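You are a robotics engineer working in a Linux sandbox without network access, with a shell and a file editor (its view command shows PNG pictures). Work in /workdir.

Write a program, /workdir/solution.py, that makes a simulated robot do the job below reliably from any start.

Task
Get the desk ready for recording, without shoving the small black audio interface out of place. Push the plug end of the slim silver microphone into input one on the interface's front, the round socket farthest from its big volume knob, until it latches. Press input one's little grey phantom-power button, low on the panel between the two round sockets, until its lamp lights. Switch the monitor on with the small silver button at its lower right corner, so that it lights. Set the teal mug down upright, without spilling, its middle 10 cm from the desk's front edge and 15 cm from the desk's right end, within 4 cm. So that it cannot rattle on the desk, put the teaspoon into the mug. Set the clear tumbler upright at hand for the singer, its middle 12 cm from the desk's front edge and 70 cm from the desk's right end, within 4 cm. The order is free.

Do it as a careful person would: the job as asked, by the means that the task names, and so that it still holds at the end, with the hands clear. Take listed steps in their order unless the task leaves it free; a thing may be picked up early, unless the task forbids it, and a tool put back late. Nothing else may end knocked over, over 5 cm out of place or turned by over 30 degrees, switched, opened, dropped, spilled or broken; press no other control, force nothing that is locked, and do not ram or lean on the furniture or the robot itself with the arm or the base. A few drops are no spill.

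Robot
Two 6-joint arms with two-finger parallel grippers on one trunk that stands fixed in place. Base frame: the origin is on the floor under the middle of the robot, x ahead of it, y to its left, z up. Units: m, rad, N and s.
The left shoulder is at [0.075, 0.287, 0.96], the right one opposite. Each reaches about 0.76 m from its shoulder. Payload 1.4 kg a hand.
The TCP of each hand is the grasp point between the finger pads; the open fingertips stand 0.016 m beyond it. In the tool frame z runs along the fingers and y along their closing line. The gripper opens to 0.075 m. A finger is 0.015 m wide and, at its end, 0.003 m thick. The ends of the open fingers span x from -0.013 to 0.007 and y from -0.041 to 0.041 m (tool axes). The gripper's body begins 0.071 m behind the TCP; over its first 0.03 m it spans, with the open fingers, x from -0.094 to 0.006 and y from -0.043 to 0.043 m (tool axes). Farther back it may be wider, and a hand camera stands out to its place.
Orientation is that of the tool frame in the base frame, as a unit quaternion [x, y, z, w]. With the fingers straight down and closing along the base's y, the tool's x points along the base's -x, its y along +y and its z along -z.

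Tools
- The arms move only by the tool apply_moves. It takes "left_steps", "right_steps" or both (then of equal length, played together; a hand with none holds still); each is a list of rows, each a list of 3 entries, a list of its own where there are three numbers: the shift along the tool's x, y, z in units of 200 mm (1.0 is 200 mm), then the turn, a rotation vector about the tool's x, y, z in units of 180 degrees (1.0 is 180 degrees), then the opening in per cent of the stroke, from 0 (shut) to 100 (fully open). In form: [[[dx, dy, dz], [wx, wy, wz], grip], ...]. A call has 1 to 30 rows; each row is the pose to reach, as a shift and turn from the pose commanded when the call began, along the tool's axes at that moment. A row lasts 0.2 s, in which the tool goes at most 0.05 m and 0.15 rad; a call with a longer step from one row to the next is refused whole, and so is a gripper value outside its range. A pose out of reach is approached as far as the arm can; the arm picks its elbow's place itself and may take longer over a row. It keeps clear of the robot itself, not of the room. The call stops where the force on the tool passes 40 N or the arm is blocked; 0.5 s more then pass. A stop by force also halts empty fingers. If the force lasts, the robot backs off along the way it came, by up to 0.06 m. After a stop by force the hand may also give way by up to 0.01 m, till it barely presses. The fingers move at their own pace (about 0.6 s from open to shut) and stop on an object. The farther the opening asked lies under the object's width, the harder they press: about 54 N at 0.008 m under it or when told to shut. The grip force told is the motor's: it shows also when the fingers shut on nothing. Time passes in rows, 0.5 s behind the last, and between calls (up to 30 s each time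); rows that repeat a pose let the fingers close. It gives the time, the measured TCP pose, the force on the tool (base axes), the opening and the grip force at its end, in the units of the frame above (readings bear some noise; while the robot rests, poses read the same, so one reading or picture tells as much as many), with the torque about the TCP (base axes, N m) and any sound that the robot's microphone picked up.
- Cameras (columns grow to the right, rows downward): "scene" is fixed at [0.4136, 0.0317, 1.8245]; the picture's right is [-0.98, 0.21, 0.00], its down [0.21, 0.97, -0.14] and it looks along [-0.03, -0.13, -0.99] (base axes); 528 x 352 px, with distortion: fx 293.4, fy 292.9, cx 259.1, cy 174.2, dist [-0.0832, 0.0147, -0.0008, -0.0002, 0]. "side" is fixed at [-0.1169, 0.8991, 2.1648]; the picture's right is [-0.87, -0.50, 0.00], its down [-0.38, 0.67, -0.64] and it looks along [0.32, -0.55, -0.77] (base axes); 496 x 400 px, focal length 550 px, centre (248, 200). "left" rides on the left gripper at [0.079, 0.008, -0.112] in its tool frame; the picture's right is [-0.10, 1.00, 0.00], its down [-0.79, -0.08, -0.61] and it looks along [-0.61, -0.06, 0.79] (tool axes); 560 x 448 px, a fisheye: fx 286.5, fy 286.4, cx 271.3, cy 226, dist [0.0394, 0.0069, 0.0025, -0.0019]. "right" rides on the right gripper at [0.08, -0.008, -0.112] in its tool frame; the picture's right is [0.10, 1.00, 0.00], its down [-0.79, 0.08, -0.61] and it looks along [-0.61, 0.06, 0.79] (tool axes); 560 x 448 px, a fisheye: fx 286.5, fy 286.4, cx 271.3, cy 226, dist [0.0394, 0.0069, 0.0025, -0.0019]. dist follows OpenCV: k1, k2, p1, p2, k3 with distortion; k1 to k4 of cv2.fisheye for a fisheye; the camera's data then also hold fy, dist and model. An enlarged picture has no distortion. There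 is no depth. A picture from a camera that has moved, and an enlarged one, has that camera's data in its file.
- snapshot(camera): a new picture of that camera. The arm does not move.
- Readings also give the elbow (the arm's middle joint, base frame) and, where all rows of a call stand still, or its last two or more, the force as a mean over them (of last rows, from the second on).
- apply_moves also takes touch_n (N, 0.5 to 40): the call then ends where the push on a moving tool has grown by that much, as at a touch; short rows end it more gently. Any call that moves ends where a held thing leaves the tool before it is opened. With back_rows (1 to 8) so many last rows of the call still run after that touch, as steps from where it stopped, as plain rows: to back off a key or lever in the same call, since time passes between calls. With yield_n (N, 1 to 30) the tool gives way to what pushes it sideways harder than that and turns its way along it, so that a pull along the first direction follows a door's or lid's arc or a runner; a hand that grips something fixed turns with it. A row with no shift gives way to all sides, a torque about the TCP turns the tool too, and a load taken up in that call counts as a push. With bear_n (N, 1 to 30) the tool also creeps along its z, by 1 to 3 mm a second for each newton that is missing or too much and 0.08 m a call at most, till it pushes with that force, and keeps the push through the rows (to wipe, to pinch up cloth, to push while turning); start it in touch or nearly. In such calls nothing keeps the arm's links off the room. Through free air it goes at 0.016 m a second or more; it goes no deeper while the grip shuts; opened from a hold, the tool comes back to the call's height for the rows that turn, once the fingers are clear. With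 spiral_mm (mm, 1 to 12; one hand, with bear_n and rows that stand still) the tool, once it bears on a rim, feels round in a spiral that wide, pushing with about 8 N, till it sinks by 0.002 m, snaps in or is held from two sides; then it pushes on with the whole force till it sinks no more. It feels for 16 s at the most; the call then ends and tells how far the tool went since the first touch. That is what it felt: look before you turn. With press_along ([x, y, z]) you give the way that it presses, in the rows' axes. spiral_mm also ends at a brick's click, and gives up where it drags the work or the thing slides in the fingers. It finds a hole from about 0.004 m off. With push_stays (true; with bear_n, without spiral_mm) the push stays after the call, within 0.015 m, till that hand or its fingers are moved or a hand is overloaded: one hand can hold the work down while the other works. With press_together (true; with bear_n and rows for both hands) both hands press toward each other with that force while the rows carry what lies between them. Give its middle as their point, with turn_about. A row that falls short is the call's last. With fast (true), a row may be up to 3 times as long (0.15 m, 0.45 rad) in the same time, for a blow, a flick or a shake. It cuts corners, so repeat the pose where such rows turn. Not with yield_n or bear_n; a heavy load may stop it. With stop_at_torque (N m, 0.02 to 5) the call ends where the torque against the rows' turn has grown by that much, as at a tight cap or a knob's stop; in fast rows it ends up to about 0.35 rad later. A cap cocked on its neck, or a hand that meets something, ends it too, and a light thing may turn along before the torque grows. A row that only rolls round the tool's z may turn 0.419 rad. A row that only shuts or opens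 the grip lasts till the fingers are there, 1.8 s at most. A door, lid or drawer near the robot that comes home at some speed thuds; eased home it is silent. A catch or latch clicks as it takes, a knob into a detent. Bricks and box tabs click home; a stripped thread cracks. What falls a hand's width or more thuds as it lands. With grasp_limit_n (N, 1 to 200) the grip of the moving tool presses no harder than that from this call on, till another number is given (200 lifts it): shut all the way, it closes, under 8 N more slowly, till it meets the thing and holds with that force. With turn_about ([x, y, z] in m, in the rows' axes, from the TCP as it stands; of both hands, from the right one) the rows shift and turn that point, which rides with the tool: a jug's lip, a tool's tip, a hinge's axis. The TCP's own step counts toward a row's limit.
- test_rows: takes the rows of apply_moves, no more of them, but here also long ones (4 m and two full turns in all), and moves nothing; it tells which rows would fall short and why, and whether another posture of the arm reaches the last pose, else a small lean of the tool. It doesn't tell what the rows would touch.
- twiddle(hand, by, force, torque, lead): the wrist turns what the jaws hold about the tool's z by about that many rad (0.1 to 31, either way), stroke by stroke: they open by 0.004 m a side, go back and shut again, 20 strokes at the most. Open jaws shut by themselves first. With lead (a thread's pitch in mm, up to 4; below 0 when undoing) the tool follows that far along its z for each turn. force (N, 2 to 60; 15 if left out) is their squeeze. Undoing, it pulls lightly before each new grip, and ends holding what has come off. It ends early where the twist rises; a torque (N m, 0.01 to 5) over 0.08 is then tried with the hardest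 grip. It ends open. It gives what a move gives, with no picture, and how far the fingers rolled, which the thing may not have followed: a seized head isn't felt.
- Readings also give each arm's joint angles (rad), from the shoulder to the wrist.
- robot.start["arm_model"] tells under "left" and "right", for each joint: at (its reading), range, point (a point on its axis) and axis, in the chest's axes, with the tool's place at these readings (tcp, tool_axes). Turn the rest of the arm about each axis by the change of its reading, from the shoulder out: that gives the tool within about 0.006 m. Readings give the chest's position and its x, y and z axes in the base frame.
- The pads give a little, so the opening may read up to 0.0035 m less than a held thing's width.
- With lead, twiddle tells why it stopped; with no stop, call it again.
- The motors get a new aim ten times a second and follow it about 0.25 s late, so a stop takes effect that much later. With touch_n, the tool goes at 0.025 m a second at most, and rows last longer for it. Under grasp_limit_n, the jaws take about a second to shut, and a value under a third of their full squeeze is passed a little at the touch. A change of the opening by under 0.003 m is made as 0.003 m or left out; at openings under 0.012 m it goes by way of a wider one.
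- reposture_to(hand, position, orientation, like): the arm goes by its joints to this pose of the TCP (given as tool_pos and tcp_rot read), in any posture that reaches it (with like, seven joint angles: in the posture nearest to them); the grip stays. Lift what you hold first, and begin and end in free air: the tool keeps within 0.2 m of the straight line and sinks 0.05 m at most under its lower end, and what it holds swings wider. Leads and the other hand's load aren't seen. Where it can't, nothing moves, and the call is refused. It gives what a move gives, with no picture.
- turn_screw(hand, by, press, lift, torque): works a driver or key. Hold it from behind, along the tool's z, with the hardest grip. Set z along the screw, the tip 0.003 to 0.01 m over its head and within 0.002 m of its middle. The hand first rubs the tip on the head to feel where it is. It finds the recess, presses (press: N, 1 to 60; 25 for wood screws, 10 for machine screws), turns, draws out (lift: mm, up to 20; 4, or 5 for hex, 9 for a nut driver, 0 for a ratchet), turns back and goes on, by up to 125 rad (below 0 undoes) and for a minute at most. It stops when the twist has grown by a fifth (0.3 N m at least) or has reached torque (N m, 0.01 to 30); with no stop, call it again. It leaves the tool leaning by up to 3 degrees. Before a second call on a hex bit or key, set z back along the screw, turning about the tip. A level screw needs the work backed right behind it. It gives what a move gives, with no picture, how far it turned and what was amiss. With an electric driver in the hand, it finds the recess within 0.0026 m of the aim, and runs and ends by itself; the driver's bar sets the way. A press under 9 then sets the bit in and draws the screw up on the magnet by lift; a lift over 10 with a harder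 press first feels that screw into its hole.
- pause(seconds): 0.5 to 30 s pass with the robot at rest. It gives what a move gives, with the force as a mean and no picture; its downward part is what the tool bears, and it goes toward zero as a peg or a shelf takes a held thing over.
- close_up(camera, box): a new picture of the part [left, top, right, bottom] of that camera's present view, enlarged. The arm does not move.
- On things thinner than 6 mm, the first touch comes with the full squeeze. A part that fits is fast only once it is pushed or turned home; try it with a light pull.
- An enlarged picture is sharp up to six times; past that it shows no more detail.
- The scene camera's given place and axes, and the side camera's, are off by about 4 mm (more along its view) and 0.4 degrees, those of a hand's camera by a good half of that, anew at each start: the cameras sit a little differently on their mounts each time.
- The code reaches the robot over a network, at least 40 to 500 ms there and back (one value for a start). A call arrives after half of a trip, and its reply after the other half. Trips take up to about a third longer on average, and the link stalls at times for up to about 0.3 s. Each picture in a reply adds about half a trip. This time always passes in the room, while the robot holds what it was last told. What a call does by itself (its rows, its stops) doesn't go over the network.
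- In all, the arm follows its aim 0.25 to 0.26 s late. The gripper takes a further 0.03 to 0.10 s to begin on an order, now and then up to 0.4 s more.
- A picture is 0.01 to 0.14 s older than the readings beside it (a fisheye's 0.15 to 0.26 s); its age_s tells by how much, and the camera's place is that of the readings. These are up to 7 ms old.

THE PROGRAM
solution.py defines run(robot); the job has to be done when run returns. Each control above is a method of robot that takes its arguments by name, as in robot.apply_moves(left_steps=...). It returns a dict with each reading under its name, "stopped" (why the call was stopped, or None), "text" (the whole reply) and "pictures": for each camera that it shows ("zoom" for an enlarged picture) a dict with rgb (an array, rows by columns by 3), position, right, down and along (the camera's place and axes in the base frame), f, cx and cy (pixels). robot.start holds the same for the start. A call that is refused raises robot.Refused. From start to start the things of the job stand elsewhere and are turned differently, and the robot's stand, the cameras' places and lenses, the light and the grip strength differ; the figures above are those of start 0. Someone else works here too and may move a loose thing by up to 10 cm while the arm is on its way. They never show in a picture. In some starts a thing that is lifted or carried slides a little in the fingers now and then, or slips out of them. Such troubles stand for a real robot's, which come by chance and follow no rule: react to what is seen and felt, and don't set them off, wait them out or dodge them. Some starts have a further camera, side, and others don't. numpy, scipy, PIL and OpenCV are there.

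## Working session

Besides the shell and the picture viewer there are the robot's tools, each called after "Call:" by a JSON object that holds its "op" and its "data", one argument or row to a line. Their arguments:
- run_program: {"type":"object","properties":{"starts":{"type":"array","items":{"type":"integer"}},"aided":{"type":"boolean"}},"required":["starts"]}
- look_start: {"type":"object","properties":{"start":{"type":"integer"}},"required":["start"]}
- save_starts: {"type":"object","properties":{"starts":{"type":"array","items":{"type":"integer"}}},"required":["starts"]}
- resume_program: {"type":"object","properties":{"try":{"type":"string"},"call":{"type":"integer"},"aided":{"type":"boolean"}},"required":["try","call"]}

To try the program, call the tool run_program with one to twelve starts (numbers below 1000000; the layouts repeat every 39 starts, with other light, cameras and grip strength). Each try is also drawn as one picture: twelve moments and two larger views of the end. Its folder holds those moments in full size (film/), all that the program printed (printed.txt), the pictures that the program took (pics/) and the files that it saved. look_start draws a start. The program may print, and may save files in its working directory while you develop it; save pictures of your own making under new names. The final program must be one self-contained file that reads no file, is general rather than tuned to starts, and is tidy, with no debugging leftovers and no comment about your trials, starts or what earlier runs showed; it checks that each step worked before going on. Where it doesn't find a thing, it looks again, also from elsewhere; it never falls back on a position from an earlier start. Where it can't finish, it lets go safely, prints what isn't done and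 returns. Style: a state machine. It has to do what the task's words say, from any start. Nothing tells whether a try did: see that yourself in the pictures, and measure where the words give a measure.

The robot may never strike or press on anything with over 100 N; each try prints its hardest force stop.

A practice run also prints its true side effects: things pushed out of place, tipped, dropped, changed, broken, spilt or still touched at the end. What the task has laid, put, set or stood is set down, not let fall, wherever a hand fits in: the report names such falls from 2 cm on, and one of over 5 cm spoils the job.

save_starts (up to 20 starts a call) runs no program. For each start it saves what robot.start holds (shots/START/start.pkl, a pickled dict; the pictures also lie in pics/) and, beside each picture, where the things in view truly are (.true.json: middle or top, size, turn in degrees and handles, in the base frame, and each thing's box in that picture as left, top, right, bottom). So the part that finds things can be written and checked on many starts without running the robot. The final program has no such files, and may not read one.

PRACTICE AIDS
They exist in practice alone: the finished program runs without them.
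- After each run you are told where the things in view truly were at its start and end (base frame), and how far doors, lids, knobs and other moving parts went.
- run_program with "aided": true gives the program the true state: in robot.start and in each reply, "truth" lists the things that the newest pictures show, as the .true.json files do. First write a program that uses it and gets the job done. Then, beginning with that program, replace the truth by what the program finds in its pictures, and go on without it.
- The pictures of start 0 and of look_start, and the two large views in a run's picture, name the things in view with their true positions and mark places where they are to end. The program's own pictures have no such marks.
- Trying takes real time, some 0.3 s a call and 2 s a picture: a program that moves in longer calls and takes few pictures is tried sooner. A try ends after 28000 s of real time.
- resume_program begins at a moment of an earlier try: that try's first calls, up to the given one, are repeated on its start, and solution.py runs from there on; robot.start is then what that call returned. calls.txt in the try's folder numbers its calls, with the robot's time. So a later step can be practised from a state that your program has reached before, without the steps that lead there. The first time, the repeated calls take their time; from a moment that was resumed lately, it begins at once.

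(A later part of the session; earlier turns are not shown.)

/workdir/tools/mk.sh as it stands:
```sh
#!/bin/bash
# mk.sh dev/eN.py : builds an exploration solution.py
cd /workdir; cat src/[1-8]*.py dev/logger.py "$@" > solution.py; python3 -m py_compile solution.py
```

```bash
cd /workdir; cat src/55_spoon.py src/60_buttons.py; cat dev/main.py dev/logger.py
```

```text
# ---------------------------------------------------------------- the teaspoon, pinched across its handle

SPOON_SLOPE = 66 * DEGREE


def handle_grip(along, yaw, pitch, lean):
    """The tool's pose in the spoon's axes, with the fingers' ends on the desk astride the handle."""
    R = turn(EX * lean * DEGREE) @ tool_turn(yaw, pitch * DEGREE)
    tool = Pose(SPOON.spine(along) - R @ TIP, R)
    return tool.shifted(R[:, 2] * -(tool(hand_shape(PINCH_OPENING))[:, 2].min() + SPOON.level) / R[2, 2])


def can_pinch(desk, arm, spoon, tool):
    pose = spoon @ tool
    ends = pose([[x, y, TIP[2]] for x in (-0.005, 0.005) for y in (-0.016, 0.016)])
    return (desk.margin(ends) > 0.012 and desk.hand_room(pose, PINCH_OPENING, (SPOON,)) > 0.012
            and arm.reaches(pose, pose.shifted(0.035 * EZ), pose.shifted(0.07 * EZ)))


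def dipping_grip(desk, arm, spoon):
    """A grip near the handle's end, with the bowl on the camera's side, so that it can be hung into the mug."""
    for pitch, along in product((-15, -8, 0, 6), (-0.038, -0.031)):
        tool = handle_grip(along, np.pi, pitch, 0)
        if can_pinch(desk, arm, spoon, tool):
            return tool
    return None


def dipped(mug, away):
    """The spoon's pose with its bowl on the mug's bottom and its handle sloping up and away."""
    R = turn(EZ * (away + np.pi)) @ turn(EY * SPOON_SLOPE)
    return Pose(mug.p - 0.015 * heading(away) - MUG.depth * EZ - R @ SPOON.spine(0.07), R)


def plan_dipping(rig, desk):
    """An arm, its grip, the way the handle is to point and a pose from which the mug can be seen; or None."""
    arm, mug = rig.right, desk.place(MUG)
    tool = dipping_grip(desk, arm, desk.place(SPOON))
    for swing in np.radians([0, 15, -15, 30, -30, 45, -45, 60, -60]) if tool else ():
        away = arm.outward(mug.p) + swing
        hand = dipped(mug, away) @ tool
        column = [hand.shifted(rise * EZ - spare * heading(away)) for rise in (0, 0.05, 0.11) for spare in (0, 0.008)]
        if arm.reaches(*column) and desk.hand_room(hand, PINCH_OPENING, (MUG, SPOON)) > 0.01:
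            for side in (0.06, -0.06):
                lookout = Pose(mug.p + 0.09 * EZ + side * hand.R[:, 1], tool_turn(away, 12 * DEGREE))
                if arm.reaches(lookout):
                    return arm, tool, away, lookout
    return None


def plan_turning(rig, desk):
    """An arm, a grip at the spoon's middle and a pose from which the spoon can be dipped; or None."""
    spoon = desk.place(SPOON)
    tilts = sorted(product((0, -12, 12, 24, 36), (0, -9, 9, -18, 18)), key=lambda tilt: abs(tilt[0]) + 2.5 * abs(tilt[1]))
    tools = [handle_grip(along, yaw, *tilt) for tilt, along, yaw in product(tilts, (-0.012, 0.004, -0.028), (0.0, np.pi))]
    grips = [(arm, tool) for arm in (rig.right, rig.left) for tool in tools if can_pinch(desk, arm, spoon, tool)]

    def awkwardness(spot):
        return (flat_distance(spot.p, spoon.p) + 0.03 * spoon.gap(spot)[1]
                + 0.1 * max(abs(wrap(bearing(-spot.R[:, 0]) - rig.right.outward(spot.p))) - 1.0, 0))

    def suitable(spot):
        """Still good for dipping when the spoon ends a little off it."""
        return (desk.margin(spot(SPOON.posts[:, :3])) > 0.025 and desk.room(SPOON, spot) > 0.035
                and all(dipping_grip(desk, rig.right, spot.nudged(np.r_[-0.008, 0, 0, 0, 0, a])) for a in (-0.15, 0.15)))

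    spots = [desk.corner @ Pose([x, y, SPOON.level], turn(EZ * yaw)) for x in (0.06, 0.09, 0.12, 0.15)
             for y in np.arange(0.10, 0.56, 0.05) for yaw in np.radians(np.arange(0, 360, 20))]
    spots = list(islice(filter(suitable, sorted(spots, key=awkwardness)), 30 if grips else 0))
    for (arm, tool), spot in product(grips, spots):
        if can_pinch(desk, arm, spot, tool):
            return arm, tool, spot
    return None


def pick_spoon(rig, desk, arm, tool):
    """Pinch the spoon and lift it a little. Gives the hand's pose at the pinch."""
    known = desk.places[SPOON]
    arm.opening = STROKE
    arm.travel((known @ tool).shifted(0.07 * EZ))
    seen = look_from_hand(rig, desk, arm, SPOON)
    arm.step_to((upright(seen, SPOON) @ tool).shifted((seen.p[2] - known.p[2] + 0.035) * EZ), speed=0.08)
    seen = look_at(rig, arm.side, SPOON, seen, 0.012)
    level, pinched = upright(seen, SPOON), SPOON.spine(tool(TIP)[0])
    hand = level.shifted(seen(pinched) - level(pinched)) @ tool
    arm.opening = PINCH_OPENING
    arm.step_to(hand.shifted(0.016 * EZ))
    arm.step_to(hand.shifted(0.008 * EZ))
    arm.touch_down(0.024)
    note("touch", (arm.pose.p - hand.p) @ level.R * 1e3, (seen.p - known.p) * 1e3)
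    arm.lean(-0.5 * EZ, arm.pose(TIP))
    arm.grip(0.0, grasp_limit_n=45)
    hand, arm.pressing = arm.pose, False
    arm.glide(arm.aim.shifted(0.022 * EZ), speed=0.04, rest=1)
    return hand


def turn_spoon(rig, desk, plan):
    arm, tool, spot = plan
    hand = pick_spoon(rig, desk, arm, tool)
    try:
        grip = look_in_hand(rig, arm, SPOON, tool.inverse())
        way = low_way(desk, arm, SPOON, tool.inverse(), desk.places[SPOON], spot)
        if way:
            arm.follow(way, speed=0.1, rest=1)
        else:
            arm.travel((spot @ tool).shifted(0.03 * EZ), grip(SPOON.posts[:, :3]), speed=0.12)
        hand, desk.places[SPOON] = spot @ tool, spot
    finally:
        if arm.holds:
            lay_down(arm, hand, 0.018)


def dip_spoon(rig, desk, plan):
    arm, tool, away, lookout = plan
    pinch, grip = pick_spoon(rig, desk, arm, tool), tool.inverse()
    try:
        grip = look_in_hand(rig, arm, SPOON, grip)
        arm.travel(lookout, grip(SPOON.posts[:, :3]), speed=0.15)
        mug = look_at(rig, arm.side, MUG, desk.places[MUG])
        arm.travel((dipped(mug, away) @ grip.inverse()).shifted(0.11 * EZ), grip(SPOON.posts[:, :3]), speed=0.12)
        grip = look_in_hand(rig, arm, SPOON, grip)
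        hand = dipped(mug, away) @ grip.inverse()
        for rise, speed in ((0.095, 0.05), (0.06, 0.05), (0.02, 0.05), (0.0, 0.02)):
            arm.step_to(hand.shifted(rise * EZ), speed)
        note("dip", (arm.pose.p - hand.p) * 1e3, (mug.p - desk.places[MUG].p) * 1e3, rig.snapshot(arm.side), tr("spoon"))
    except Setback:
        if arm.holds:
            arm.travel(pinch.shifted(0.04 * EZ), grip(SPOON.posts[:, :3]), speed=0.12)
            lay_down(arm, pinch, 0.018)
        raise
    arm.grip(0.022)
    arm.glide(arm.aim.shifted(0.04 * EZ - 0.02 * arm.aim.R[:, 2]), speed=0.05)


def look_into_mug(rig, desk):
    """Whether the spoon stands in the mug; its place is noted or forgotten."""
    arm, mug = rig.right, desk.place(MUG)
    desk.places.pop(SPOON, None)
    for swing in (0.0, 0.8, -0.8):
        with suppress(Setback):
            look_down_on(arm, mug.p + 0.10 * EZ, swing)
            picture = rig.close_up(arm.side, mug.p, 0.085)
            away = MUG.spoon_lean(picture, MUG.find(picture, mug, 0.035, 1))
            note("in mug", away, tr("spoon"))
            if away is not None:
                desk.places[SPOON] = dipped(mug, away)
                return True
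    return False


# ---------------------------------------------------------------- buttons

PHANTOM_OPENING = 0.055


class Fingering:
    """How a hand meets a face's button: its turn, the point of it that touches (in tool axes),
    and the least gap at which it is clear of the face's other controls and can still see it."""

    def __init__(self, face, R, tip, standoff):
        self.face, self.R, self.tip, self.standoff = face, R, np.asarray(tip, float), standoff

    def at(self, pose, gap):
        """The tool's pose with that point so far before the button of a face at a pose."""
        return Pose(pose(self.face.button + gap * EZ) - self.R @ self.tip, self.R)


def look_at_face(rig, arm, face, pose, reach=25, spread=0.15, play=0.05):
    picture = rig.close_up(arm.side, pose(np.array(face.middle) / 1000), face.extent + reach / 2000)
    return face.find(picture, pose, reach, spread, play), picture


def press(rig, arm, fingering, pose, forces):
    """Line the finger up before a button by sight, lean on it till it clicks and draw straight back."""
    face, tip, standoff = fingering.face, fingering.tip, fingering.standoff
    arm.step_to(fingering.at(pose, standoff + 0.012))
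    pose = look_at_face(rig, arm, face, pose, 12, 0.07)[0]
    inward = -pose.R[:, 2]
    arm.line_up(fingering.at(pose, standoff), inward, tip, 0.002)
    pose = look_at_face(rig, arm, face, pose, 10, 0.07)[0]
    note("gap", (pose.inverse()(arm.pose(tip)) - face.button) * 1e3)
    if np.linalg.norm(arm.miss(fingering.at(pose, standoff), tip, inward)) > 0.001:
        arm.line_up(fingering.at(pose, standoff), inward, tip, 0.001)
    try:
        for force in forces:
            arm.lean(force * inward, arm.pose(tip), fingering.at(pose, -0.0012), speed=0.02)
            note("press", force, (pose.inverse()(arm.pose(tip)) - face.button) * 1e3, tr("box"))
            if "click" in rig.heard:
                break
    finally:
        arm.draw_back(fingering.at(pose, 0.035))
        note("out", (pose.inverse()(arm.pose(tip)) - face.button) * 1e3)


def plan_phantom(desk, arm):
    """A fingering, and a pose to come from that keeps clear of the hand on the lid; or None.

    The open hand lies on its side and presses with its lower finger, which passes under the gain knob.
    """
    panel = desk.panel()
    for pitch, swing in product((70, 65), (-14, -20, -26, -8)):
        R = tool_turn(bearing(-panel.R[:, 2]) + swing * DEGREE, pitch * DEGREE, -90 * DEGREE)
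        fingering = Fingering(PANEL, R, [0.0015, PHANTOM_OPENING / 2 + 0.0004, TIP[2]], 0.013)
        gate = fingering.at(panel, 0.04).shifted(0.03 * EZ - 0.06 * panel.R[:, 0])
        poses = [fingering.at(panel, 0.0), fingering.at(panel, 0.045), gate]
        if arm.reaches(*poses) and all(
                desk.clearance(pose(hand_shape(PHANTOM_OPENING)), (INTERFACE,)) > 0.008 for pose in poses):
            return fingering, gate
    return None


def press_phantom(rig, desk, plan):
    arm, panel, (fingering, gate) = rig.left, desk.panel(), plan
    arm.opening = PHANTOM_OPENING
    arm.travel(gate)
    try:
        arm.follow([fingering.at(panel, 0.045).shifted(0.01 * EZ)], speed=0.08, rest=2)
        panel = look_at_face(rig, arm, PANEL, panel, 35, 0.2, 0.15)[0]
        press(rig, arm, fingering, panel, (0, 0.8, 1.6, 2.4))
        note("pic", rig.close_up(arm.side, panel([0.04, 0, 0]), 0.07), tr("box"))
    finally:
        arm.glide(gate, speed=0.08)


def find_bezel(rig, desk, arm):
    """Look along the back of the desk for the monitor's lower right corner."""
    for along, height in ((0.6, 0.15), (0.6, 0.25), (0.8, 0.15), (0.4, 0.15)):
        wall = desk.corner @ Pose([0.45, along, height], turn(EZ * BEZEL.curl) @ np.c_[-EY, EZ, -EX])
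        lookout = desk.corner @ Pose([0.24, along, height + 0.08], tool_turn(0, 55 * DEGREE))
        if arm.reaches(lookout):
            arm.travel(lookout)
            with suppress(Setback):
                picture = rig.close_up(arm.side, wall([[-0.15, -0.08, 0], [0.15, 0.08, 0]]))
                return BEZEL.find(picture, wall, 130, 0.3, 0.08)
    raise Setback(f"{BEZEL.name} is not in sight")


def monitor_fingering(desk, arm, bezel):
    """The shut fingers point at the button nearly level, so that the camera under them can see it."""
    tilted, level = (Fingering(BEZEL, tool_turn(bearing(-bezel.R[:, 2]), pitch * DEGREE), TIP, 0.028) for pitch in (84, 90))
    fingering = tilted if arm.reaches(tilted.at(bezel, -0.02)) else level
    if min(desk.hand_room(fingering.at(bezel, gap), 0.0) for gap in (0.0, 0.065)) < 0.008:
        raise Setback(f"something is in the way of {BEZEL.name}")
    return fingering


def switch_monitor_on(rig, desk):
    """Press the monitor's button unless its lamp is lit. Gives whether the lamp is lit then."""
    arm = rig.left
    arm.opening = 0.0
    bezel = find_bezel(rig, desk, arm)
    note("bezel", (bezel.p - desk.corner.p) * 1e3)
    fingering = monitor_fingering(desk, arm, bezel)
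    arm.follow([fingering.at(bezel, 0.065)], speed=0.12, rest=2)
    try:
        bezel, picture = look_at_face(rig, arm, BEZEL, bezel, 35, 0.2)
        note("bezel", (bezel.p - desk.corner.p) * 1e3)
        if not BEZEL.lit(picture, bezel):
            rig.heard = ""
            press(rig, arm, fingering, bezel, (0, 1, 2, 3, 4))
            arm.step_to(fingering.at(bezel, 0.065))
            bezel, picture = look_at_face(rig, arm, BEZEL, bezel)
    finally:
        arm.glide(arm.aim.shifted(0.07 * bezel.R[:, 2] + 0.03 * EZ))
    return BEZEL.lit(picture, bezel)
def main(robot): Job(robot).run()


import pickle,inspect,traceback,time as _time
_L=None; _NOTES=[]
class _Logged:
    def __init__(s,robot): s._r=robot; s.start=robot.start; s.Refused=robot.Refused; s.log=[('start',{},robot.start)]; s.T={}; s.T.update(truth(robot.start)); s.t=0
    def __getattr__(s,name):
        f=getattr(s._r,name)
        def g(**k):
            try: r=f(**k)
            except s.Refused as e: note('REFUSED',name,str(e)[:200]); s.log.append((name,k,{'refused':str(e)})); raise
            st=[fr.function for fr in inspect.stack(0)[1:9]]
            q=dict(r); q['by']=st; s.T.update(truth(r)); s.t=r.get('time',s.t)
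            if name not in('close_up','snapshot'): q.pop('pictures',None)
            s.log.append((name,k,q))
            if r.get('heard') or r.get('stopped'): note('  !',r.get('heard',''),r.get('stopped') or '',st[2:6])
            return r
        return g
def truth(r): return {t['name']:t for t in r.get('truth',[])}
np.set_printoptions(precision=3, suppress=True, linewidth=200)
D=np.radians
def true_pose(T,th):
    if th is MUG:
        t=T['mug']; h=heading(D(t['yaw'])); return Pose(np.r_[(np.array(t['centre'])-0.019*h)[:2],0.823],turn(EZ*D(t['yaw'])))
    if th is TUMBLER: return Pose(np.r_[T['tumbler']['centre'][:2],0.82],np.eye(3))
    if th is SPOON: return Pose(T['teaspoon']['centre'],turn(EZ*D(T['teaspoon']['yaw'])))
    if th is MIC: return Pose(T['condenser microphone']['centre'],np.eye(3))
    t=T['audio interface']; return Pose(t['centre'],turn(EZ*D(t['yaw']+90)))
_N={'mug':'mug','tum':'tumbler','spoon':'teaspoon','mic':'condenser microphone','box':'audio interface'}
def tr(n):
    t=_L.T.get(_N.get(n,n)) if _L else None
    return t and f"<{n} {t.get('centre')} y{t.get('yaw')} t{t.get('tilt')}>"
def _fmt(a):
    if isinstance(a,Picture): return ''
    if isinstance(a,Thing): return a.name[4:]
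    if isinstance(a,Pose): return f"{a.p.round(3)}y{np.degrees(bearing(a.R[:,0])):.0f}"
    if isinstance(a,np.ndarray): return str(a.round(1) if np.abs(a).max()>1.5 else a.round(4)).replace('  ',' ')
    if isinstance(a,float): return f"{a:.3g}"
    return str(a)
def note(*a):
    if _L is None: return
    if isinstance(a[0],str) and a[0]=='survey' and a[3] is not None:
        try: Q=true_pose(_L.T,a[2]); a=a+('err',(a[3].p-Q.p)[:2]*1e3,round(np.degrees(wrap(bearing(a[3].R[:,0])-bearing(Q.R[:,0])))))
        except KeyError: pass
    if isinstance(a[0],str) and a[0]=='corner' and 'desk front' in _L.T: X,Y,_=_L.T['desk front']['top']; a=a+('err',(a[2].p[:2]-[X-0.13,Y-0.67])*1e3)
    _NOTES.append(f"#{len(_L.log)-1} t{_L.t:.0f} "+' '.join(map(_fmt,a)))
def run(robot):
    global _L
    _L=_Logged(robot); t0=_time.time()
    try: main(_L)
    except Exception: _NOTES.append(traceback.format_exc()); print(_NOTES[-1][-300:])
    finally:
        note('end real',_time.time()-t0,'cpu',_time.process_time())
        pickle.dump(_L.log,open('log.pkl','wb')); open('notes.txt','w').write('\n'.join(_NOTES)+'\n')
def begin(robot,things=None):
    rig=Rig(robot); desk=Desk()
    for a in rig.arms.values(): a.settle_at(a.pose)
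    for a in rig.arms.values(): a.park(); calibrate(rig,a)
    survey(desk,things or (INTERFACE,MUG,TUMBLER,SPOON,MIC),fixed_views(rig))
    if 'desk front' in robot.T: X,Y,_=robot.T['desk front']['top']; note('corner err',(desk.corner.p[:2]-[X-0.13,Y-0.67])*1e3,desk.corner)
    return rig,desk
```

```bash
cd /workdir; cat src/65_plugging.py src/80_job.py src/90_run.py
```

```text
# ---------------------------------------------------------------- the microphone and the interface

MIC_OPENING, CLOSE_OPENING = 0.045, 0.032
PLUG_GRIP = Pose([0.022, 0, 0.009], tool_turn(0, 35 * DEGREE))     # the tool's pose in the lying microphone's axes
BEST_ROLL, ROLL_PLAY = 0.2, 0.33                                   # of its slot; else the fingers hide the panel
RIM, ENTERED, SEATED = -0.0025, -0.0045, -0.0122                   # gaps of the plug's end on its way home
AIMS = np.array([(-0.5, 0), (0, 0.2), (-1, 0), (-0.5, 0.6), (-0.5, -0.6), (-1.6, 0)]) / 1000        # up, left
LID_FORCE = 13.0


def bear_on_lid(arm, panel, force=LID_FORCE):
    """Press down, and a little to the left, away from the lead that props up the interface's other end."""
    arm.lean(-force * (EZ + 0.13 * panel.R[:, 0]), arm.pose(TIP))


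def steady_interface(rig, desk):
    """Press on the lid with the right hand, so that the interface cannot slide.

    The hand comes from as far to the side as the arm reaches, which leaves the other hand most room.
    """
    arm, panel = rig.right, desk.panel()
    spot = panel([0.05, 0.0215, -0.058])
    turns = (tool_turn(*np.radians([yaw, 60 - yaw / 5, 38])) for yaw in range(80, 35, -5))
    poses = (Pose(spot - R @ TIP, R) for R in turns)
    pose = next((pose for pose in poses if arm.reaches(pose.shifted([0.012, 0.012, 0.045]), pose)), None)
    if pose is None:
        raise NoWay("the interface is out of reach")
    arm.opening = 0.0
    arm.travel(pose.shifted(0.045 * EZ))
    arm.glide(pose.shifted(0.03 * EZ), speed=0.03, rest=2)
    arm.touch_down(0.056, 0.004)
    note("touch", (arm.pose(TIP) - spot) * 1e3)
    for force in (3, LID_FORCE):
        bear_on_lid(arm, panel, force)
    note("hold", (arm.pose(TIP) - spot) * 1e3, tr("box"))
    if arm.pose(TIP)[2] < spot[2] - 0.025:
        raise Setback("the fingers are not on the interface's lid")


def can_grip_microphone(desk, arm, mic, tool):
    hand = mic @ tool
    return (desk.hand_room(hand, MIC_OPENING, (MIC,)) > 0.008
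            and arm.reaches(*(hand.shifted(rise * EZ) for rise in (0, 0.03, 0.065))))


def ready_to_plug(desk, arm, mic):
    """Whether the arm can take the microphone from this pose straight to the socket."""
    before = plug_pose(desk.panel(), 0.03)
    way = [mic.shifted(0.015 * EZ).toward(Pose(before.p, turn(EZ * bearing(before.R[:, 0]))), share)
           for share in np.linspace(0, 1, 10)]
    return (abs(wrap(bearing(mic.R[:, 0]) - bearing(before.R[:, 0]))) < 0.8
            and can_grip_microphone(desk, arm, mic, PLUG_GRIP) and arm.reaches(*(pose @ PLUG_GRIP for pose in way))
            and all(desk.room(MIC, pose) > 0.006 and desk.hand_room(pose @ PLUG_GRIP, 0.02, (MIC,)) > 0.006 for pose in way))


def plan_shifting(rig, desk):
    """An arm, a grip and a way that lay the microphone where it is ready to be plugged in; or None."""
    mic = desk.place(MIC)
    spots = [desk.corner @ Pose([x, y, MIC.level], np.eye(3))
             for x in np.arange(0.085, 0.15, 0.01) for y in np.arange(0.56, 0.72, 0.02)]
    spots = [spot for spot in sorted(spots, key=lambda spot: flat_distance(spot.p, mic.p))
             if desk.room(MIC, spot) > 0.015 and ready_to_plug(desk, rig.left, spot.shifted(-0.01 * EX))]
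    for arm, pitch, along, yaw in product((rig.left, rig.right), (10, 0, 20, 32), (0.02, 0.035, 0.0), (0.0, np.pi)):
        tool = Pose([along, 0, 0.0105], tool_turn(yaw, pitch * DEGREE))
        if can_grip_microphone(desk, arm, mic.shifted(-0.006 * EX), tool):
            for spot in spots:
                way = can_grip_microphone(desk, arm, spot, tool) and low_way(desk, arm, MIC, tool.inverse(), mic, spot)
                if way:
                    return arm, tool, spot, way
    return None


def leant(tool, lean):
    """A grip swung about the microphone's axis, and shallower, so that the lower finger clears the desk."""
    return rolled(lean) @ tool.shifted(0.008 * abs(lean) * EZ)


def reach_for_microphone(rig, desk, arm, tool):
    """Bring the open hand just over it. Gives its pose as seen from there; its roll is noted."""
    arm.opening = MIC_OPENING
    arm.travel((desk.places[MIC] @ tool).shifted(0.065 * EZ))
    seen = look_from_hand(rig, desk, arm, MIC)
    desk.mic_roll = roll_of(seen)
    note("mic", (seen.p - desk.places[MIC].p) * 1e3, np.degrees(turn_of(seen.R)))
    return seen


def pick_microphone(rig, arm, seen, tool):
    """Grip it and lift it a little. Gives the hand's pose at the grip, and the microphone's in the tool's axes."""
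    arm.step_to((Pose(seen.p, turn(EZ * bearing(seen.R[:, 0]))) @ tool).shifted(0.025 * EZ))
    seen = look_at(rig, arm.side, MIC, seen, 0.012)
    goal = Pose(seen.p, turn(EZ * bearing(seen.R[:, 0]))) @ tool
    arm.opening = CLOSE_OPENING
    for rise in (0.012, 0.0):
        arm.step_to(goal.shifted(rise * EZ))
    note("grip", goal.inverse()(arm.pose.p) * 1e3, np.degrees(turn_of(seen.R)))
    hand = arm.pose
    arm.grip(0.0, grasp_limit_n=200)
    arm.glide(arm.aim.shifted(0.022 * EZ), speed=0.05, rest=1)
    return hand, hand.inverse() @ seen


def shift_microphone(rig, desk, plan):
    """Lay it on the planned spot; the hand leans one way to take it and the other to lay it, to roll its slot up."""
    arm, tool, spot, way = plan
    seen = reach_for_microphone(rig, desk, arm, tool)
    lean = float(np.clip(wrap(desk.mic_roll - BEST_ROLL) / 2, -0.28, 0.28))
    hand, grip = pick_microphone(rig, arm, seen, leant(tool, lean))
    try:
        look_in_hand(rig, arm, MIC, grip)
        end = spot.shifted(desk.offset) @ leant(tool, -lean)
        arm.follow([*(pose.shifted(desk.offset) for pose in way), end.shifted(0.02 * EZ)], speed=0.08, rest=1)
        hand, desk.places[MIC], desk.mic_roll = end, spot, desk.mic_roll - 2 * lean
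    finally:
        if arm.holds:
            lay_down(arm, hand, CLOSE_OPENING)


def slot_is_up(desk):
    return abs(desk.mic_roll - BEST_ROLL) < ROLL_PLAY


def plug_pose(panel, gap, aside=(0.0, 0.0)):
    """The microphone's pose with its plug's end so far before socket one, and its slot toward the latch."""
    return panel @ Pose([-aside[1], aside[0], gap], np.c_[EY, -EX, EZ]) @ MIC.END.inverse()


class Plugging:
    """Guides the held microphone into socket one; both are seen in the same pictures."""

    def __init__(self, rig, arm, panel, grip):
        self.rig, self.arm, self.panel, self.grip = rig, arm, panel, grip

    @property
    def plug(self):
        return self.arm.pose @ self.grip @ MIC.END

    @property
    def out(self):
        return self.panel.R[:, 2]

    def hand(self, gap, aside=(0.0, 0.0)):
        return plug_pose(self.panel, gap, aside) @ self.grip.inverse()

    @property
    def gap(self):
        """Between the plug's end and the panel."""
        return self.panel.inverse()(self.plug.p)[2]

    def measure(self, reach=15, spread=0.07, play=0.03):
        """Look anew at the panel and the microphone. Gives the gap."""
        points = np.vstack([self.panel([[0.095, 0, 0], [-0.02, 0.02, 0]]), self.plug([0, 0, 0.11])])
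        picture = self.rig.close_up(self.arm.side, points, reach / 1200)
        self.panel = PANEL.find(picture, self.panel, reach, spread, play)
        pose, share = MIC.held(picture, self.arm.pose @ self.grip)
        if share < MIC.least_held_share:
            raise Setback("the microphone has slipped in the hand")
        self.grip = self.arm.pose.inverse() @ pose
        note("plug", self.panel.inverse()(self.plug.p) * 1e3, np.degrees(turn_of(plug_pose(self.panel, 0).R.T @ pose.R)).round(0), share, tr("box"))
        return self.gap

    def approach(self):
        self.arm.follow([self.hand(0.032, (0.006, 0.022))], speed=0.08, rest=2)
        self.measure(30, 0.15, 0.15)
        self.arm.step_to(self.hand(0.02))
        self.measure()
        self.arm.line_up(self.hand(0.004), -self.out, self.grip(MIC.END.p), 0.002)
        self.measure()

    def enter(self):
        """Run up to places around the socket's middle until the plug sinks in under a light push."""
        drift = np.zeros(3)
        for aside in np.tile(AIMS, (3, 1)):
            goal = self.hand(RIM - 0.0005, aside)
            self.arm.run_up(goal.shifted(-drift))
            miss = self.arm.miss(goal, self.grip(MIC.END.p), self.out)
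            drift += 0.4 * miss
            note("  aim", aside * 1e3, self.panel.inverse()(self.plug.p) * 1e3)
            if np.linalg.norm(miss) < 0.0015:
                self.arm.lean(-3 * self.out, self.plug.p)
                if self.measure(20, 0.1, 0.08) < ENTERED:
                    return
                self.arm.draw_back(self.hand(0.004))
        raise Setback("the plug does not find the socket")

    def push(self, force):
        """Push along the socket's axis, turning the microphone into line about its plug's end."""
        if not self.rig.right.pressing:
            bear_on_lid(self.rig.right, self.panel)
        lined_up = Pose(self.plug.p, (plug_pose(self.panel, 0) @ MIC.END).R) @ (self.grip @ MIC.END).inverse()
        self.arm.lean(-force * self.out, self.plug.p, lined_up)

    def latch(self):
        """Push harder and harder till it snaps home, unless the interface gives way.

        A jolt that stops the arms only ends that push.
        """
        start = self.panel.p
        for force in (4, 5, 6, 7, 8, 9, 10, 12):
            with suppress(Setback):
                self.push(force)
            note("push", force)
            if "snap" in self.rig.heard or not SEATED < self.measure(20, 0.1, 0.08) < ENTERED:
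                break
            note("slid", (start - self.panel.p) @ self.out * 1e3)
            if (start - self.panel.p) @ self.out > 0.014:
                break
        self.arm.relax()
        if "snap" not in self.rig.heard:
            self.push(-3)
            home = self.measure() < SEATED
            self.arm.relax()
            if not home:
                raise Setback("the plug has not latched")

    def back_out(self):
        if self.arm.pressing:
            self.arm.relax()
        if self.gap < 0.01:
            self.arm.draw_back(self.arm.pose.shifted((0.025 - self.gap) * self.out), speed=0.03)


def plug_microphone(rig, desk):
    arm = rig.left
    seen = reach_for_microphone(rig, desk, arm, PLUG_GRIP)
    if not slot_is_up(desk):
        raise Setback("the microphone has rolled")
    hand, grip = pick_microphone(rig, arm, seen, PLUG_GRIP)
    plugging, rig.heard = Plugging(rig, arm, desk.panel(), grip), ""
    try:
        plugging.grip = look_in_hand(rig, arm, MIC, grip)
        plugging.approach()
        plugging.enter()
        plugging.latch()
    except Setback:
        if "snap" not in rig.heard:
            if arm.holds:
                plugging.back_out()
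                arm.follow([hand.shifted(0.02 * EZ)], speed=0.08, rest=1)
                lay_down(arm, hand, CLOSE_OPENING)
            raise
    desk.places[MIC] = plug_pose(desk.panel(), SEATED)
    arm.grip(CLOSE_OPENING)
    arm.glide(arm.aim.shifted(0.035 * EZ + 0.005 * plugging.out), speed=0.05, rest=1)
    note("pic", rig.close_up(arm.side, plugging.panel([0.03, 0, 0.02]), 0.07), tr("mic"), tr("box"))


# ---------------------------------------------------------------- the job

MOST_TRIES = 8                                    # at any one part of the job
MOST_SETBACKS = 30


class Job:
    """The state machine. Each state is a method that gives the next state; a Setback leads to recover."""

    def __init__(self, robot):
        self.rig, self.desk = Rig(robot), Desk()
        self.tries = Counter()
        self.missing = []
        self.phantom_on = self.monitor_on = False

    def run(self):
        state, setbacks = self.prepare, 0
        while state is not None:
            note("==", state.__name__)
            try:
                state = state()
            except Setback as setback:
                if isinstance(setback, NoWay) and self.rig.leeway < MOST_LEEWAY:
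                    self.rig.leeway += LEEWAY_STEP
                    continue
                print(f"{state.__name__}: {setback}")
                note("SETBACK", setback)
                setbacks += 1
                state = self.recover if setbacks < MOST_SETBACKS else self.finish

    def parts(self):
        """The parts of the job that are not done: the state that does each, and what is wanting."""
        desk = self.desk
        return [(state, wanting) for state, done, wanting in (
            (self.put_spoon_in_mug, desk.spoon_in_mug(), "the teaspoon is not in the mug"),
            (self.set_mug, desk.at_goal(MUG), "the mug is not in its place"),
            (self.switch_phantom_on, self.phantom_on, "phantom power is not switched on"),
            (self.plug_in, desk.plugged(), "the microphone is not plugged in"),
            (self.set_tumbler, desk.at_goal(TUMBLER), "the tumbler is not in its place"),
            (self.switch_monitor_on, self.monitor_on, "the monitor is not switched on")) if not done]

    def clear_away(self):
        """Take both hands off the desk. Where one is in the other's way, it gets a second turn."""
        for arm in (self.rig.left, self.rig.right):
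            with suppress(Setback):
                if arm.pressing:
                    arm.relax()
                    arm.glide(arm.aim.shifted(0.04 * EZ), speed=0.06)
                arm.park()
        for arm in self.rig.arms.values():
            arm.park()

    def make_room(self, possible, why):
        found = plan_making_room(self.rig, self.desk, possible)
        if found is None:
            raise NoWay(why)
        self.clear_away()
        move_vessel(self.rig, self.desk, *found)

    def microphone_ready(self):
        return slot_is_up(self.desk) and ready_to_plug(self.desk, self.rig.left, self.desk.place(MIC))

    # The states that look and decide.

    def prepare(self):
        for arm in self.rig.arms.values():
            arm.settle_at(arm.pose)
        for arm in self.rig.arms.values():
            arm.park()
            calibrate(self.rig, arm)
        return self.look

    def look(self):
        """With the hands out of the way, find the interface and everything that is still loose."""
        desk = self.desk
        self.clear_away()
        realign(self.rig, desk)
        things = [INTERFACE, MUG, TUMBLER] + [SPOON] * (not desk.spoon_in_mug()) + [MIC] * (not desk.plugged())
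        self.missing = survey(desk, things, fixed_views(self.rig))
        if desk.spoon_in_mug() and (MUG in self.missing or flat_distance(desk.place(SPOON).p, desk.place(MUG).p) > 0.04):
            self.missing.append(SPOON)
        return self.search if self.missing else self.choose

    def look_past_hand(self):
        """Find the microphone anew while the right hand stays on the interface's lid."""
        self.rig.left.park()
        realign(self.rig, self.desk)
        return self.look if survey(self.desk, [MIC, TUMBLER], fixed_views(self.rig)) else self.choose

    def search(self):
        """Look with the hands' cameras for what the fixed ones do not show."""
        rig, desk = self.rig, self.desk
        if SPOON in self.missing and MUG in desk.places and look_into_mug(rig, desk):
            self.missing.remove(SPOON)
        if self.missing and self.tries[self.search] < MOST_TRIES:
            self.tries[self.search] += 1
            self.clear_away()
            self.missing = survey(desk, self.missing, hand_views(rig))
        self.clear_away()
        if desk.corner is None:
            raise Setback("the desk's edges are not in sight")
        return self.choose

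    def choose(self):
        for state, _ in self.parts():
            if self.tries[state] < MOST_TRIES:
                if self.rig.right.pressing and state not in (self.switch_phantom_on, self.plug_in):
                    return self.look
                self.tries[state] += 1
                return state
        return self.finish

    def recover(self):
        for arm in self.rig.arms.values():
            if arm.holds:
                let_go(arm)
        self.tries[self.recover] += self.rig.right.pressing
        steadied = self.rig.right.pressing and not self.desk.plugged() and self.tries[self.recover] % 4
        return self.look_past_hand if steadied else self.look

    # The states that do the parts of the job.

    def put_spoon_in_mug(self):
        rig, desk = self.rig, self.desk
        plan = plan_dipping(rig, desk)
        if plan:
            dip_spoon(rig, desk, plan)
            return self.check_spoon
        plan = not dipping_grip(desk, rig.right, desk.place(SPOON)) and plan_turning(rig, desk)
        if plan:
            turn_spoon(rig, desk, plan)
        else:
            self.make_room(lambda then: plan_dipping(rig, then) or plan_turning(rig, then),
                           "the hands cannot get at the teaspoon")
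        return self.look

    def check_spoon(self):
        if not look_into_mug(self.rig, self.desk):
            raise Setback("the teaspoon is not seen in the mug")
        return self.look

    def set_vessel(self, vessel):
        rig, desk = self.rig, self.desk
        plan = plan_move(rig, desk, vessel, desk.goal(vessel))
        if plan:
            move_vessel(rig, desk, vessel, plan)
        else:
            self.make_room(lambda then: plan_move(rig, then, vessel, desk.goal(vessel)),
                           f"there is no way to take {vessel.name} to its place")

    def set_mug(self):
        self.set_vessel(MUG)
        return self.check_spoon if self.desk.spoon_in_mug() else self.look

    def set_tumbler(self):
        self.set_vessel(TUMBLER)
        return self.look

    def fetch_microphone(self):
        """Bring the microphone to where the left hand can take it straight to the socket."""
        rig, desk = self.rig, self.desk
        plan = plan_shifting(rig, desk)
        if plan is None:
            self.make_room(lambda then: plan_shifting(rig, then) or (
                slot_is_up(desk) and ready_to_plug(then, rig.left, then.place(MIC))),
                           "the hands cannot get at the microphone")
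            return self.look
        if plan[0] is rig.right:
            self.clear_away()
        shift_microphone(rig, desk, plan)
        return self.look_past_hand if rig.right.pressing else self.look

    def switch_phantom_on(self):
        """The button is pressed first, while the microphone is not yet in the hand's way."""
        rig, desk = self.rig, self.desk
        if self.tries[self.switch_phantom_on] < 4 and not desk.plugged() and not self.microphone_ready():
            return self.fetch_microphone
        plan = plan_phantom(desk, rig.left)
        if plan is None:
            self.make_room(lambda then: plan_phantom(then, rig.left), "the hand cannot get at the phantom-power button")
            return self.look
        if not rig.right.pressing:
            steady_interface(rig, desk)
        rig.heard = ""
        try:
            press_phantom(rig, desk, plan)
        finally:
            self.phantom_on = "click" in rig.heard
        return self.choose

    def plug_in(self):
        if not self.microphone_ready():
            return self.fetch_microphone
        if not self.rig.right.pressing:
            steady_interface(self.rig, self.desk)
        plug_microphone(self.rig, self.desk)
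        return self.look

    def switch_monitor_on(self):
        self.monitor_on = switch_monitor_on(self.rig, self.desk)
        return self.look

    def finish(self):
        for arm in self.rig.arms.values():
            with suppress(Setback):
                if arm.holds:
                    let_go(arm)
        with suppress(Setback):
            self.clear_away()
        wanting = [text for _, text in self.parts()]
        print("Not done: " + "; ".join(wanting) + "." if wanting else "The desk is ready for recording.")
        return None


def run(robot):
    Job(robot).run()
```

```bash
cd /workdir; tools/mk.sh dev/main.py; wc -l solution.py
```

```text
2313 solution.py
```

Call:
{"op": "run_program", "data": {
  "starts": [49,45,46,47,51,52]
}}

```text
start 49: the program ran to its end; ended at 496 s after 309 calls; force stops 0; side effects: none; picture: runs/037_start49/film.png
truly, at the start (base frame, m): audio interface middle [0.505, -0.007, 0.761], turned -84.0 degrees; mug middle [0.33, -0.277, 0.775], turned -146.0 degrees; desk front top [0.335, 0.3, 0.728], turned -90.0 degrees; teaspoon middle [0.315, 0.003, 0.735], turned 36.0 degrees; tumbler middle [0.423, 0.198, 0.774], turned 171.0 degrees; input one gain knob middle [0.43, 0.053, 0.78], turned to 0.0 degrees (shut 0.0, open 270.0); condenser microphone middle [0.282, 0.25, 0.738], turned -90.0 degrees; input two gain knob middle [0.434, 0.01, 0.781], turned to 0.0 degrees (shut 0.0, open 270.0); monitor mix knob middle [0.437, -0.009, 0.78], turned to 135.0 degrees (shut 0.0, open 270.0); memory card middle [0.496, 0.232, 0.729], turned -78.0 degrees; main volume knob middle [0.442, -0.079, 0.776], turned to 45.0 degrees (shut 0.0, open 270.0); headphone volume knob middle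 [0.447, -0.108, 0.783], turned to 0.0 degrees (shut 0.0, open 270.0); enter key middle [0.534, 0.29, 0.736], slid to -0.0 (shut 0.0, open 0.002); headphone plug middle [0.452, -0.108, 0.755], turned -84.0 degrees; keypad point key middle [0.534, 0.308, 0.736], slid to -0.0 (shut 0.0, open 0.002); keypad equals key middle [0.553, 0.291, 0.738], slid to -0.0 (shut 0.0, open 0.002)
truly, at the end (base frame, m): audio interface middle [0.501, -0.006, 0.763], turned -84.0 degrees; mug middle [0.292, -0.222, 0.775], turned -148.0 degrees; desk front top [0.335, 0.3, 0.728], turned -90.0 degrees; teaspoon middle [0.321, -0.215, 0.794], turned -169.0 degrees; tumbler middle [0.318, 0.33, 0.774], turned 170.0 degrees; wireless mouse middle [0.34, 0.72, 0.752], turned -90.0 degrees; mouse pad middle [0.34, 0.72, 0.729], turned -90.0 degrees; right mouse button middle [0.369, 0.704, 0.762], slid to -0.0 (shut 0.0, open 0.001); scroll wheel middle [0.37, 0.72, 0.76], turned to 0.0 degrees (shut 0.0, open 360.0); left mouse button middle [0.369, 0.736, 0.762], slid to -0.0 (shut 0.0, open 0.001)
truly, parts that move: input one gain knob turns from 0 (shut) to 270 (open) degrees: 0 at the start, 0 to 0 on the way, 0 at the end; input two gain knob turns from 0 (shut) to 270 (open) degrees: 0 at the start, 0 to 0 on the way, 0 at the end; monitor mix knob turns from 0 (shut) to 270 (open) degrees: 135 at the start, 135 to 135 on the way, 135 at the end; main volume knob turns from 0 (shut) to 270 (open) degrees: 45 at the start, 45 to 45 on the way, 45 at the end; headphone volume knob turns from 0 (shut) to 270 (open) degrees: 0 at the start, 0 to 0 on the way, 0 at the end; enter key slides from 0 (shut) to 2 (open) mm: -0 at the start, -0 to -0 on the way, -0 at the end; keypad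 point key slides from 0 (shut) to 2 (open) mm: -0 at the start, -0 to -0 on the way, -0 at the end; keypad equals key slides from 0 (shut) to 2 (open) mm: -0 at the start, -0 to -0 on the way, -0 at the end
The desk is ready for recording.

start 45: the program ran to its end; ended at 411 s after 265 calls; force stops 0; side effects: none; picture: runs/037_start45/film.png
truly, at the start (base frame, m): audio interface middle [0.605, -0.057, 0.761], turned -84.0 degrees; mug middle [0.487, -0.361, 0.775], turned -130.0 degrees; desk front top [0.435, 0.25, 0.728], turned -90.0 degrees; teaspoon middle [0.358, -0.213, 0.735], turned 5.0 degrees; tumbler middle [0.481, 0.279, 0.774], turned -109.0 degrees; condenser microphone middle [0.382, 0.2, 0.738], turned -90.0 degrees; headphone volume knob middle [0.547, -0.158, 0.783], turned to 0.0 degrees (shut 0.0, open 270.0); main volume knob middle [0.542, -0.129, 0.776], turned to 45.0 degrees (shut 0.0, open 270.0); monitor mix knob middle [0.537, -0.059, 0.78], turned to 135.0 degrees (shut 0.0, open 270.0); input two gain knob middle [0.534, -0.04, 0.781], turned to 0.0 degrees (shut 0.0, open 270.0); headphone plug middle [0.552, -0.158, 0.755], turned -84.0 degrees; input one gain knob middle [0.53, 0.003, 0.78], turned to 0.0 degrees (shut 0.0, open 270.0); memory card middle [0.596, 0.182, 0.729], turned -78.0 degrees; enter key middle [0.634, 0.24, 0.736], slid to -0.0 (shut 0.0, open 0.002); keypad point key middle [0.634, 0.258, 0.736], slid to -0.0 (shut 0.0, open 0.002)
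truly, at the end (base frame, m): audio interface middle [0.6, -0.055, 0.763], turned -85.0 degrees; mug middle [0.396, -0.274, 0.775], turned -130.0 degrees; desk front top [0.435, 0.25, 0.728], turned -90.0 degrees; teaspoon middle [0.421, -0.262, 0.795], turned -176.0 degrees; tumbler middle [0.435, 0.275, 0.774], turned -105.0 degrees
truly, parts that move: headphone volume knob turns from 0 (shut) to 270 (open) degrees: 0 at the start, 0 to 0 on the way, 0 at the end; main volume knob turns from 0 (shut) to 270 (open) degrees: 45 at the start, 45 to 45 on the way, 45 at the end; monitor mix knob turns from 0 (shut) to 270 (open) degrees: 135 at the start, 135 to 135 on the way, 135 at the end; input two gain knob turns from 0 (shut) to 270 (open) degrees: 0 at the start, 0 to 0 on the way, 0 at the end; input one gain knob turns from 0 (shut) to 270 (open) degrees: 0 at the start, 0 to 0 on the way, 0 at the end; enter key slides from 0 (shut) to 2 (open) mm: -0 at the start, -0 to -0 on the way, -0 at the end; keypad point key slides from 0 (shut) to 2 (open) mm: -0 at the start, -0 to -0 on the way, -0 at the end; right speaker power switch turns from -11 (shut) to 11 (open) degrees: -11 at the start, -11 to -11 on the way, -11 at the end
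set_tumbler: the tumbler has slipped in the hand
The desk is ready for recording.

start 46: the program ran to its end; ended at 388 s after 238 calls; force stops 0; side effects: none; picture: runs/037_start46/film.png
truly, at the start (base frame, m): audio interface middle [0.559, -0.061, 0.761], turned -79.0 degrees; mug middle [0.506, -0.289, 0.775], turned -47.0 degrees; desk front top [0.385, 0.25, 0.728], turned -90.0 degrees; teaspoon middle [0.317, -0.234, 0.735], turned -100.0 degrees; tumbler middle [0.415, 0.312, 0.774], turned -25.0 degrees; condenser microphone middle [0.332, 0.2, 0.738], turned -90.0 degrees; headphone volume knob middle [0.51, -0.167, 0.783], turned to 0.0 degrees (shut 0.0, open 270.0); main volume knob middle [0.503, -0.139, 0.776], turned to 45.0 degrees (shut 0.0, open 270.0); monitor mix knob middle [0.491, -0.069, 0.779], turned to 135.0 degrees (shut 0.0, open 270.0); input two gain knob middle [0.487, -0.051, 0.78], turned to 0.0 degrees (shut 0.0, open 270.0); headphone plug middle [0.515, -0.167, 0.755], turned -79.0 degrees; input one gain knob middle [0.478, -0.008, 0.779], turned to 0.0 degrees (shut 0.0, open 270.0); memory card middle [0.546, 0.182, 0.729], turned -78.0 degrees; right speaker power switch middle [0.72, -0.133, 1.109], turned to -11.0 degrees (shut -11.0, open 11.0)
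truly, at the end (base frame, m): audio interface middle [0.554, -0.06, 0.763], turned -80.0 degrees; mug middle [0.355, -0.275, 0.775], turned -47.0 degrees; desk front top [0.385, 0.25, 0.728], turned -90.0 degrees; teaspoon middle [0.353, -0.263, 0.793], turned -168.0 degrees; tumbler middle [0.365, 0.279, 0.774], turned -25.0 degrees
truly, parts that move: headphone volume knob turns from 0 (shut) to 270 (open) degrees: 0 at the start, 0 to 0 on the way, 0 at the end; main volume knob turns from 0 (shut) to 270 (open) degrees: 45 at the start, 45 to 45 on the way, 45 at the end; monitor mix knob turns from 0 (shut) to 270 (open) degrees: 135 at the start, 135 to 135 on the way, 135 at the end; input two gain knob turns from 0 (shut) to 270 (open) degrees: 0 at the start, 0 to 0 on the way, 0 at the end; input one gain knob turns from 0 (shut) to 270 (open) degrees: 0 at the start, 0 to 0 on the way, 0 at the end; right speaker power switch turns from -11 (shut) to 11 (open) degrees: -11 at the start, -11 to -11 on the way, -11 at the end; monitor power button slides from 0 (shut) to 2 (open) mm: -0 at the start, -0 to 1.5 on the way, -0 at the end; metronome weight slides from 0 (shut) to 70 (open) mm: 35 at the start, 35 to 35 on the way, 35 at the end
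The desk is ready for recording.

start 47: the program ran to its end; ended at 355 s after 217 calls; force stops 0; side effects: none; picture: runs/037_start47/film.png
truly, at the start (base frame, m): audio interface middle [0.555, -0.107, 0.761], turned -84.0 degrees; mug middle [0.441, -0.293, 0.775], turned -76.0 degrees; desk front top [0.385, 0.2, 0.728], turned -90.0 degrees; teaspoon middle [0.318, -0.211, 0.735], turned -98.0 degrees; tumbler middle [0.416, 0.321, 0.774], turned 134.0 degrees; condenser microphone middle [0.332, 0.15, 0.738], turned -90.0 degrees; monitor mix knob middle [0.487, -0.109, 0.78], turned to 135.0 degrees (shut 0.0, open 270.0); input two gain knob middle [0.484, -0.09, 0.781], turned to 0.0 degrees (shut 0.0, open 270.0); main volume knob middle [0.492, -0.179, 0.776], turned to 45.0 degrees (shut 0.0, open 270.0); headphone volume knob middle [0.497, -0.208, 0.783], turned to 0.0 degrees (shut 0.0, open 270.0); input one gain knob middle [0.48, -0.047, 0.78], turned to 0.0 degrees (shut 0.0, open 270.0); headphone plug middle [0.502, -0.208, 0.755], turned -84.0 degrees; memory card middle [0.546, 0.132, 0.729], turned -78.0 degrees; right speaker power switch middle [0.72, -0.183, 1.109], turned to -11.0 degrees (shut -11.0, open 11.0); enter key middle [0.584, 0.19, 0.736], slid to -0.0 (shut 0.0, open 0.002); keypad point key middle [0.584, 0.208, 0.736], slid to -0.0 (shut 0.0, open 0.002)
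truly, at the end (base frame, m): audio interface middle [0.551, -0.105, 0.763], turned -85.0 degrees; mug middle [0.349, -0.328, 0.775], turned -80.0 degrees; desk front top [0.385, 0.2, 0.728], turned -90.0 degrees; teaspoon middle [0.356, -0.313, 0.792], turned -174.0 degrees; tumbler middle [0.371, 0.229, 0.774], turned 138.0 degrees
truly, parts that move: monitor mix knob turns from 0 (shut) to 270 (open) degrees: 135 at the start, 135 to 135 on the way, 135 at the end; input two gain knob turns from 0 (shut) to 270 (open) degrees: 0 at the start, 0 to 0 on the way, 0 at the end; main volume knob turns from 0 (shut) to 270 (open) degrees: 45 at the start, 45 to 45 on the way, 45 at the end; headphone volume knob turns from 0 (shut) to 270 (open) degrees: 0 at the start, 0 to 0 on the way, 0 at the end; input one gain knob turns from 0 (shut) to 270 (open) degrees: 0 at the start, 0 to 0 on the way, 0 at the end; right speaker power switch turns from -11 (shut) to 11 (open) degrees: -11 at the start, -11 to -11 on the way, -11 at the end; enter key slides from 0 (shut) to 2 (open) mm: -0 at the start, -0 to -0 on the way, -0 at the end; keypad point key slides from 0 (shut) to 2 (open) mm: -0 at the start, -0 to -0 on the way, -0 at the end
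The desk is ready for recording.

start 51: the program ran to its end; ended at 362 s after 230 calls; force stops 0; side effects: none; picture: runs/037_start51/film.png
truly, at the start (base frame, m): audio interface middle [0.605, -0.107, 0.761], turned -84.0 degrees; mug middle [0.445, -0.343, 0.775], turned 109.0 degrees; desk front top [0.435, 0.2, 0.728], turned -90.0 degrees; teaspoon middle [0.361, -0.071, 0.735], turned 142.0 degrees; tumbler middle [0.486, 0.351, 0.774], turned -55.0 degrees; condenser microphone middle [0.382, 0.15, 0.738], turned -90.0 degrees; input two gain knob middle [0.534, -0.09, 0.781], turned to 0.0 degrees (shut 0.0, open 270.0); monitor mix knob middle [0.537, -0.109, 0.78], turned to 135.0 degrees (shut 0.0, open 270.0); input one gain knob middle [0.53, -0.047, 0.78], turned to 0.0 degrees (shut 0.0, open 270.0); main volume knob middle [0.542, -0.179, 0.776], turned to 45.0 degrees (shut 0.0, open 270.0); headphone volume knob middle [0.547, -0.208, 0.783], turned to 0.0 degrees (shut 0.0, open 270.0); headphone plug middle [0.552, -0.208, 0.755], turned -84.0 degrees; memory card middle [0.596, 0.132, 0.729], turned -78.0 degrees
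truly, at the end (base frame, m): audio interface middle [0.6, -0.104, 0.763], turned -85.0 degrees; mug middle [0.391, -0.312, 0.775], turned 114.0 degrees; desk front top [0.435, 0.2, 0.728], turned -90.0 degrees; teaspoon middle [0.408, -0.328, 0.793], turned 161.0 degrees; tumbler middle [0.412, 0.231, 0.774], turned -51.0 degrees
truly, parts that move: input two gain knob turns from 0 (shut) to 270 (open) degrees: 0 at the start, 0 to 0 on the way, 0 at the end; monitor mix knob turns from 0 (shut) to 270 (open) degrees: 135 at the start, 135 to 135 on the way, 135 at the end; input one gain knob turns from 0 (shut) to 270 (open) degrees: 0 at the start, 0 to 0 on the way, 0 at the end; main volume knob turns from 0 (shut) to 270 (open) degrees: 45 at the start, 45 to 45 on the way, 45 at the end; headphone volume knob turns from 0 (shut) to 270 (open) degrees: 0 at the start, 0 to 0 on the way, 0 at the end; enter key slides from 0 (shut) to 2 (open) mm: -0 at the start, -0 to -0 on the way, -0 at the end; keypad equals key slides from 0 (shut) to 2 (open) mm: -0 at the start, -0 to -0 on the way, -0 at the end; right speaker power switch turns from -11 (shut) to 11 (open) degrees: -11 at the start, -11 to -11 on the way, -11 at the end
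The desk is ready for recording.

start 52: the program ran to its end; ended at 482 s after 253 calls; force stops 0; side effects: none; picture: runs/037_start52/film.png
truly, at the start (base frame, m): audio interface middle [0.555, -0.057, 0.761], turned -84.0 degrees; mug middle [0.419, -0.352, 0.775], turned 156.0 degrees; desk front top [0.385, 0.25, 0.728], turned -90.0 degrees; teaspoon middle [0.323, -0.232, 0.735], turned 153.0 degrees; tumbler middle [0.495, 0.368, 0.774], turned -2.0 degrees; condenser microphone middle [0.332, 0.2, 0.738], turned -90.0 degrees; headphone volume knob middle [0.497, -0.158, 0.783], turned to 0.0 degrees (shut 0.0, open 270.0); main volume knob middle [0.492, -0.129, 0.776], turned to 45.0 degrees (shut 0.0, open 270.0); monitor mix knob middle [0.487, -0.059, 0.78], turned to 135.0 degrees (shut 0.0, open 270.0); input two gain knob middle [0.484, -0.04, 0.781], turned to 0.0 degrees (shut 0.0, open 270.0); headphone plug middle [0.502, -0.158, 0.755], turned -84.0 degrees; memory card middle [0.546, 0.182, 0.729], turned -78.0 degrees; enter key middle [0.584, 0.24, 0.736], slid to -0.0 (shut 0.0, open 0.002); keypad point key middle [0.584, 0.258, 0.736], slid to -0.0 (shut 0.0, open 0.002); keypad equals key middle [0.603, 0.241, 0.738], slid to -0.0 (shut 0.0, open 0.002); keypad zero key middle [0.583, 0.284, 0.736], slid to -0.0 (shut 0.0, open 0.002)
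truly, at the end (base frame, m): audio interface middle [0.55, -0.058, 0.752], turned -85.0 degrees; mug middle [0.339, -0.265, 0.775], turned 160.0 degrees; desk front top [0.385, 0.25, 0.728], turned -90.0 degrees; teaspoon middle [0.366, -0.269, 0.793], turned -175.0 degrees; tumbler middle [0.37, 0.277, 0.774], turned -1.0 degrees
truly, parts that move: headphone volume knob turns from 0 (shut) to 270 (open) degrees: 0 at the start, 0 to 0 on the way, 0 at the end; main volume knob turns from 0 (shut) to 270 (open) degrees: 45 at the start, 45 to 45 on the way, 45 at the end; monitor mix knob turns from 0 (shut) to 270 (open) degrees: 135 at the start, 135 to 135 on the way, 135 at the end; input two gain knob turns from 0 (shut) to 270 (open) degrees: 0 at the start, 0 to 0 on the way, 0 at the end; enter key slides from 0 (shut) to 2 (open) mm: -0 at the start, -0 to -0 on the way, -0 at the end; keypad point key slides from 0 (shut) to 2 (open) mm: -0 at the start, -0 to -0 on the way, -0 at the end; keypad equals key slides from 0 (shut) to 2 (open) mm: -0 at the start, -0 to -0 on the way, -0 at the end; keypad zero key slides from 0 (shut) to 2 (open) mm: -0 at the start, -0 to -0 on the way, -0 at the end
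The desk is ready for recording.
```

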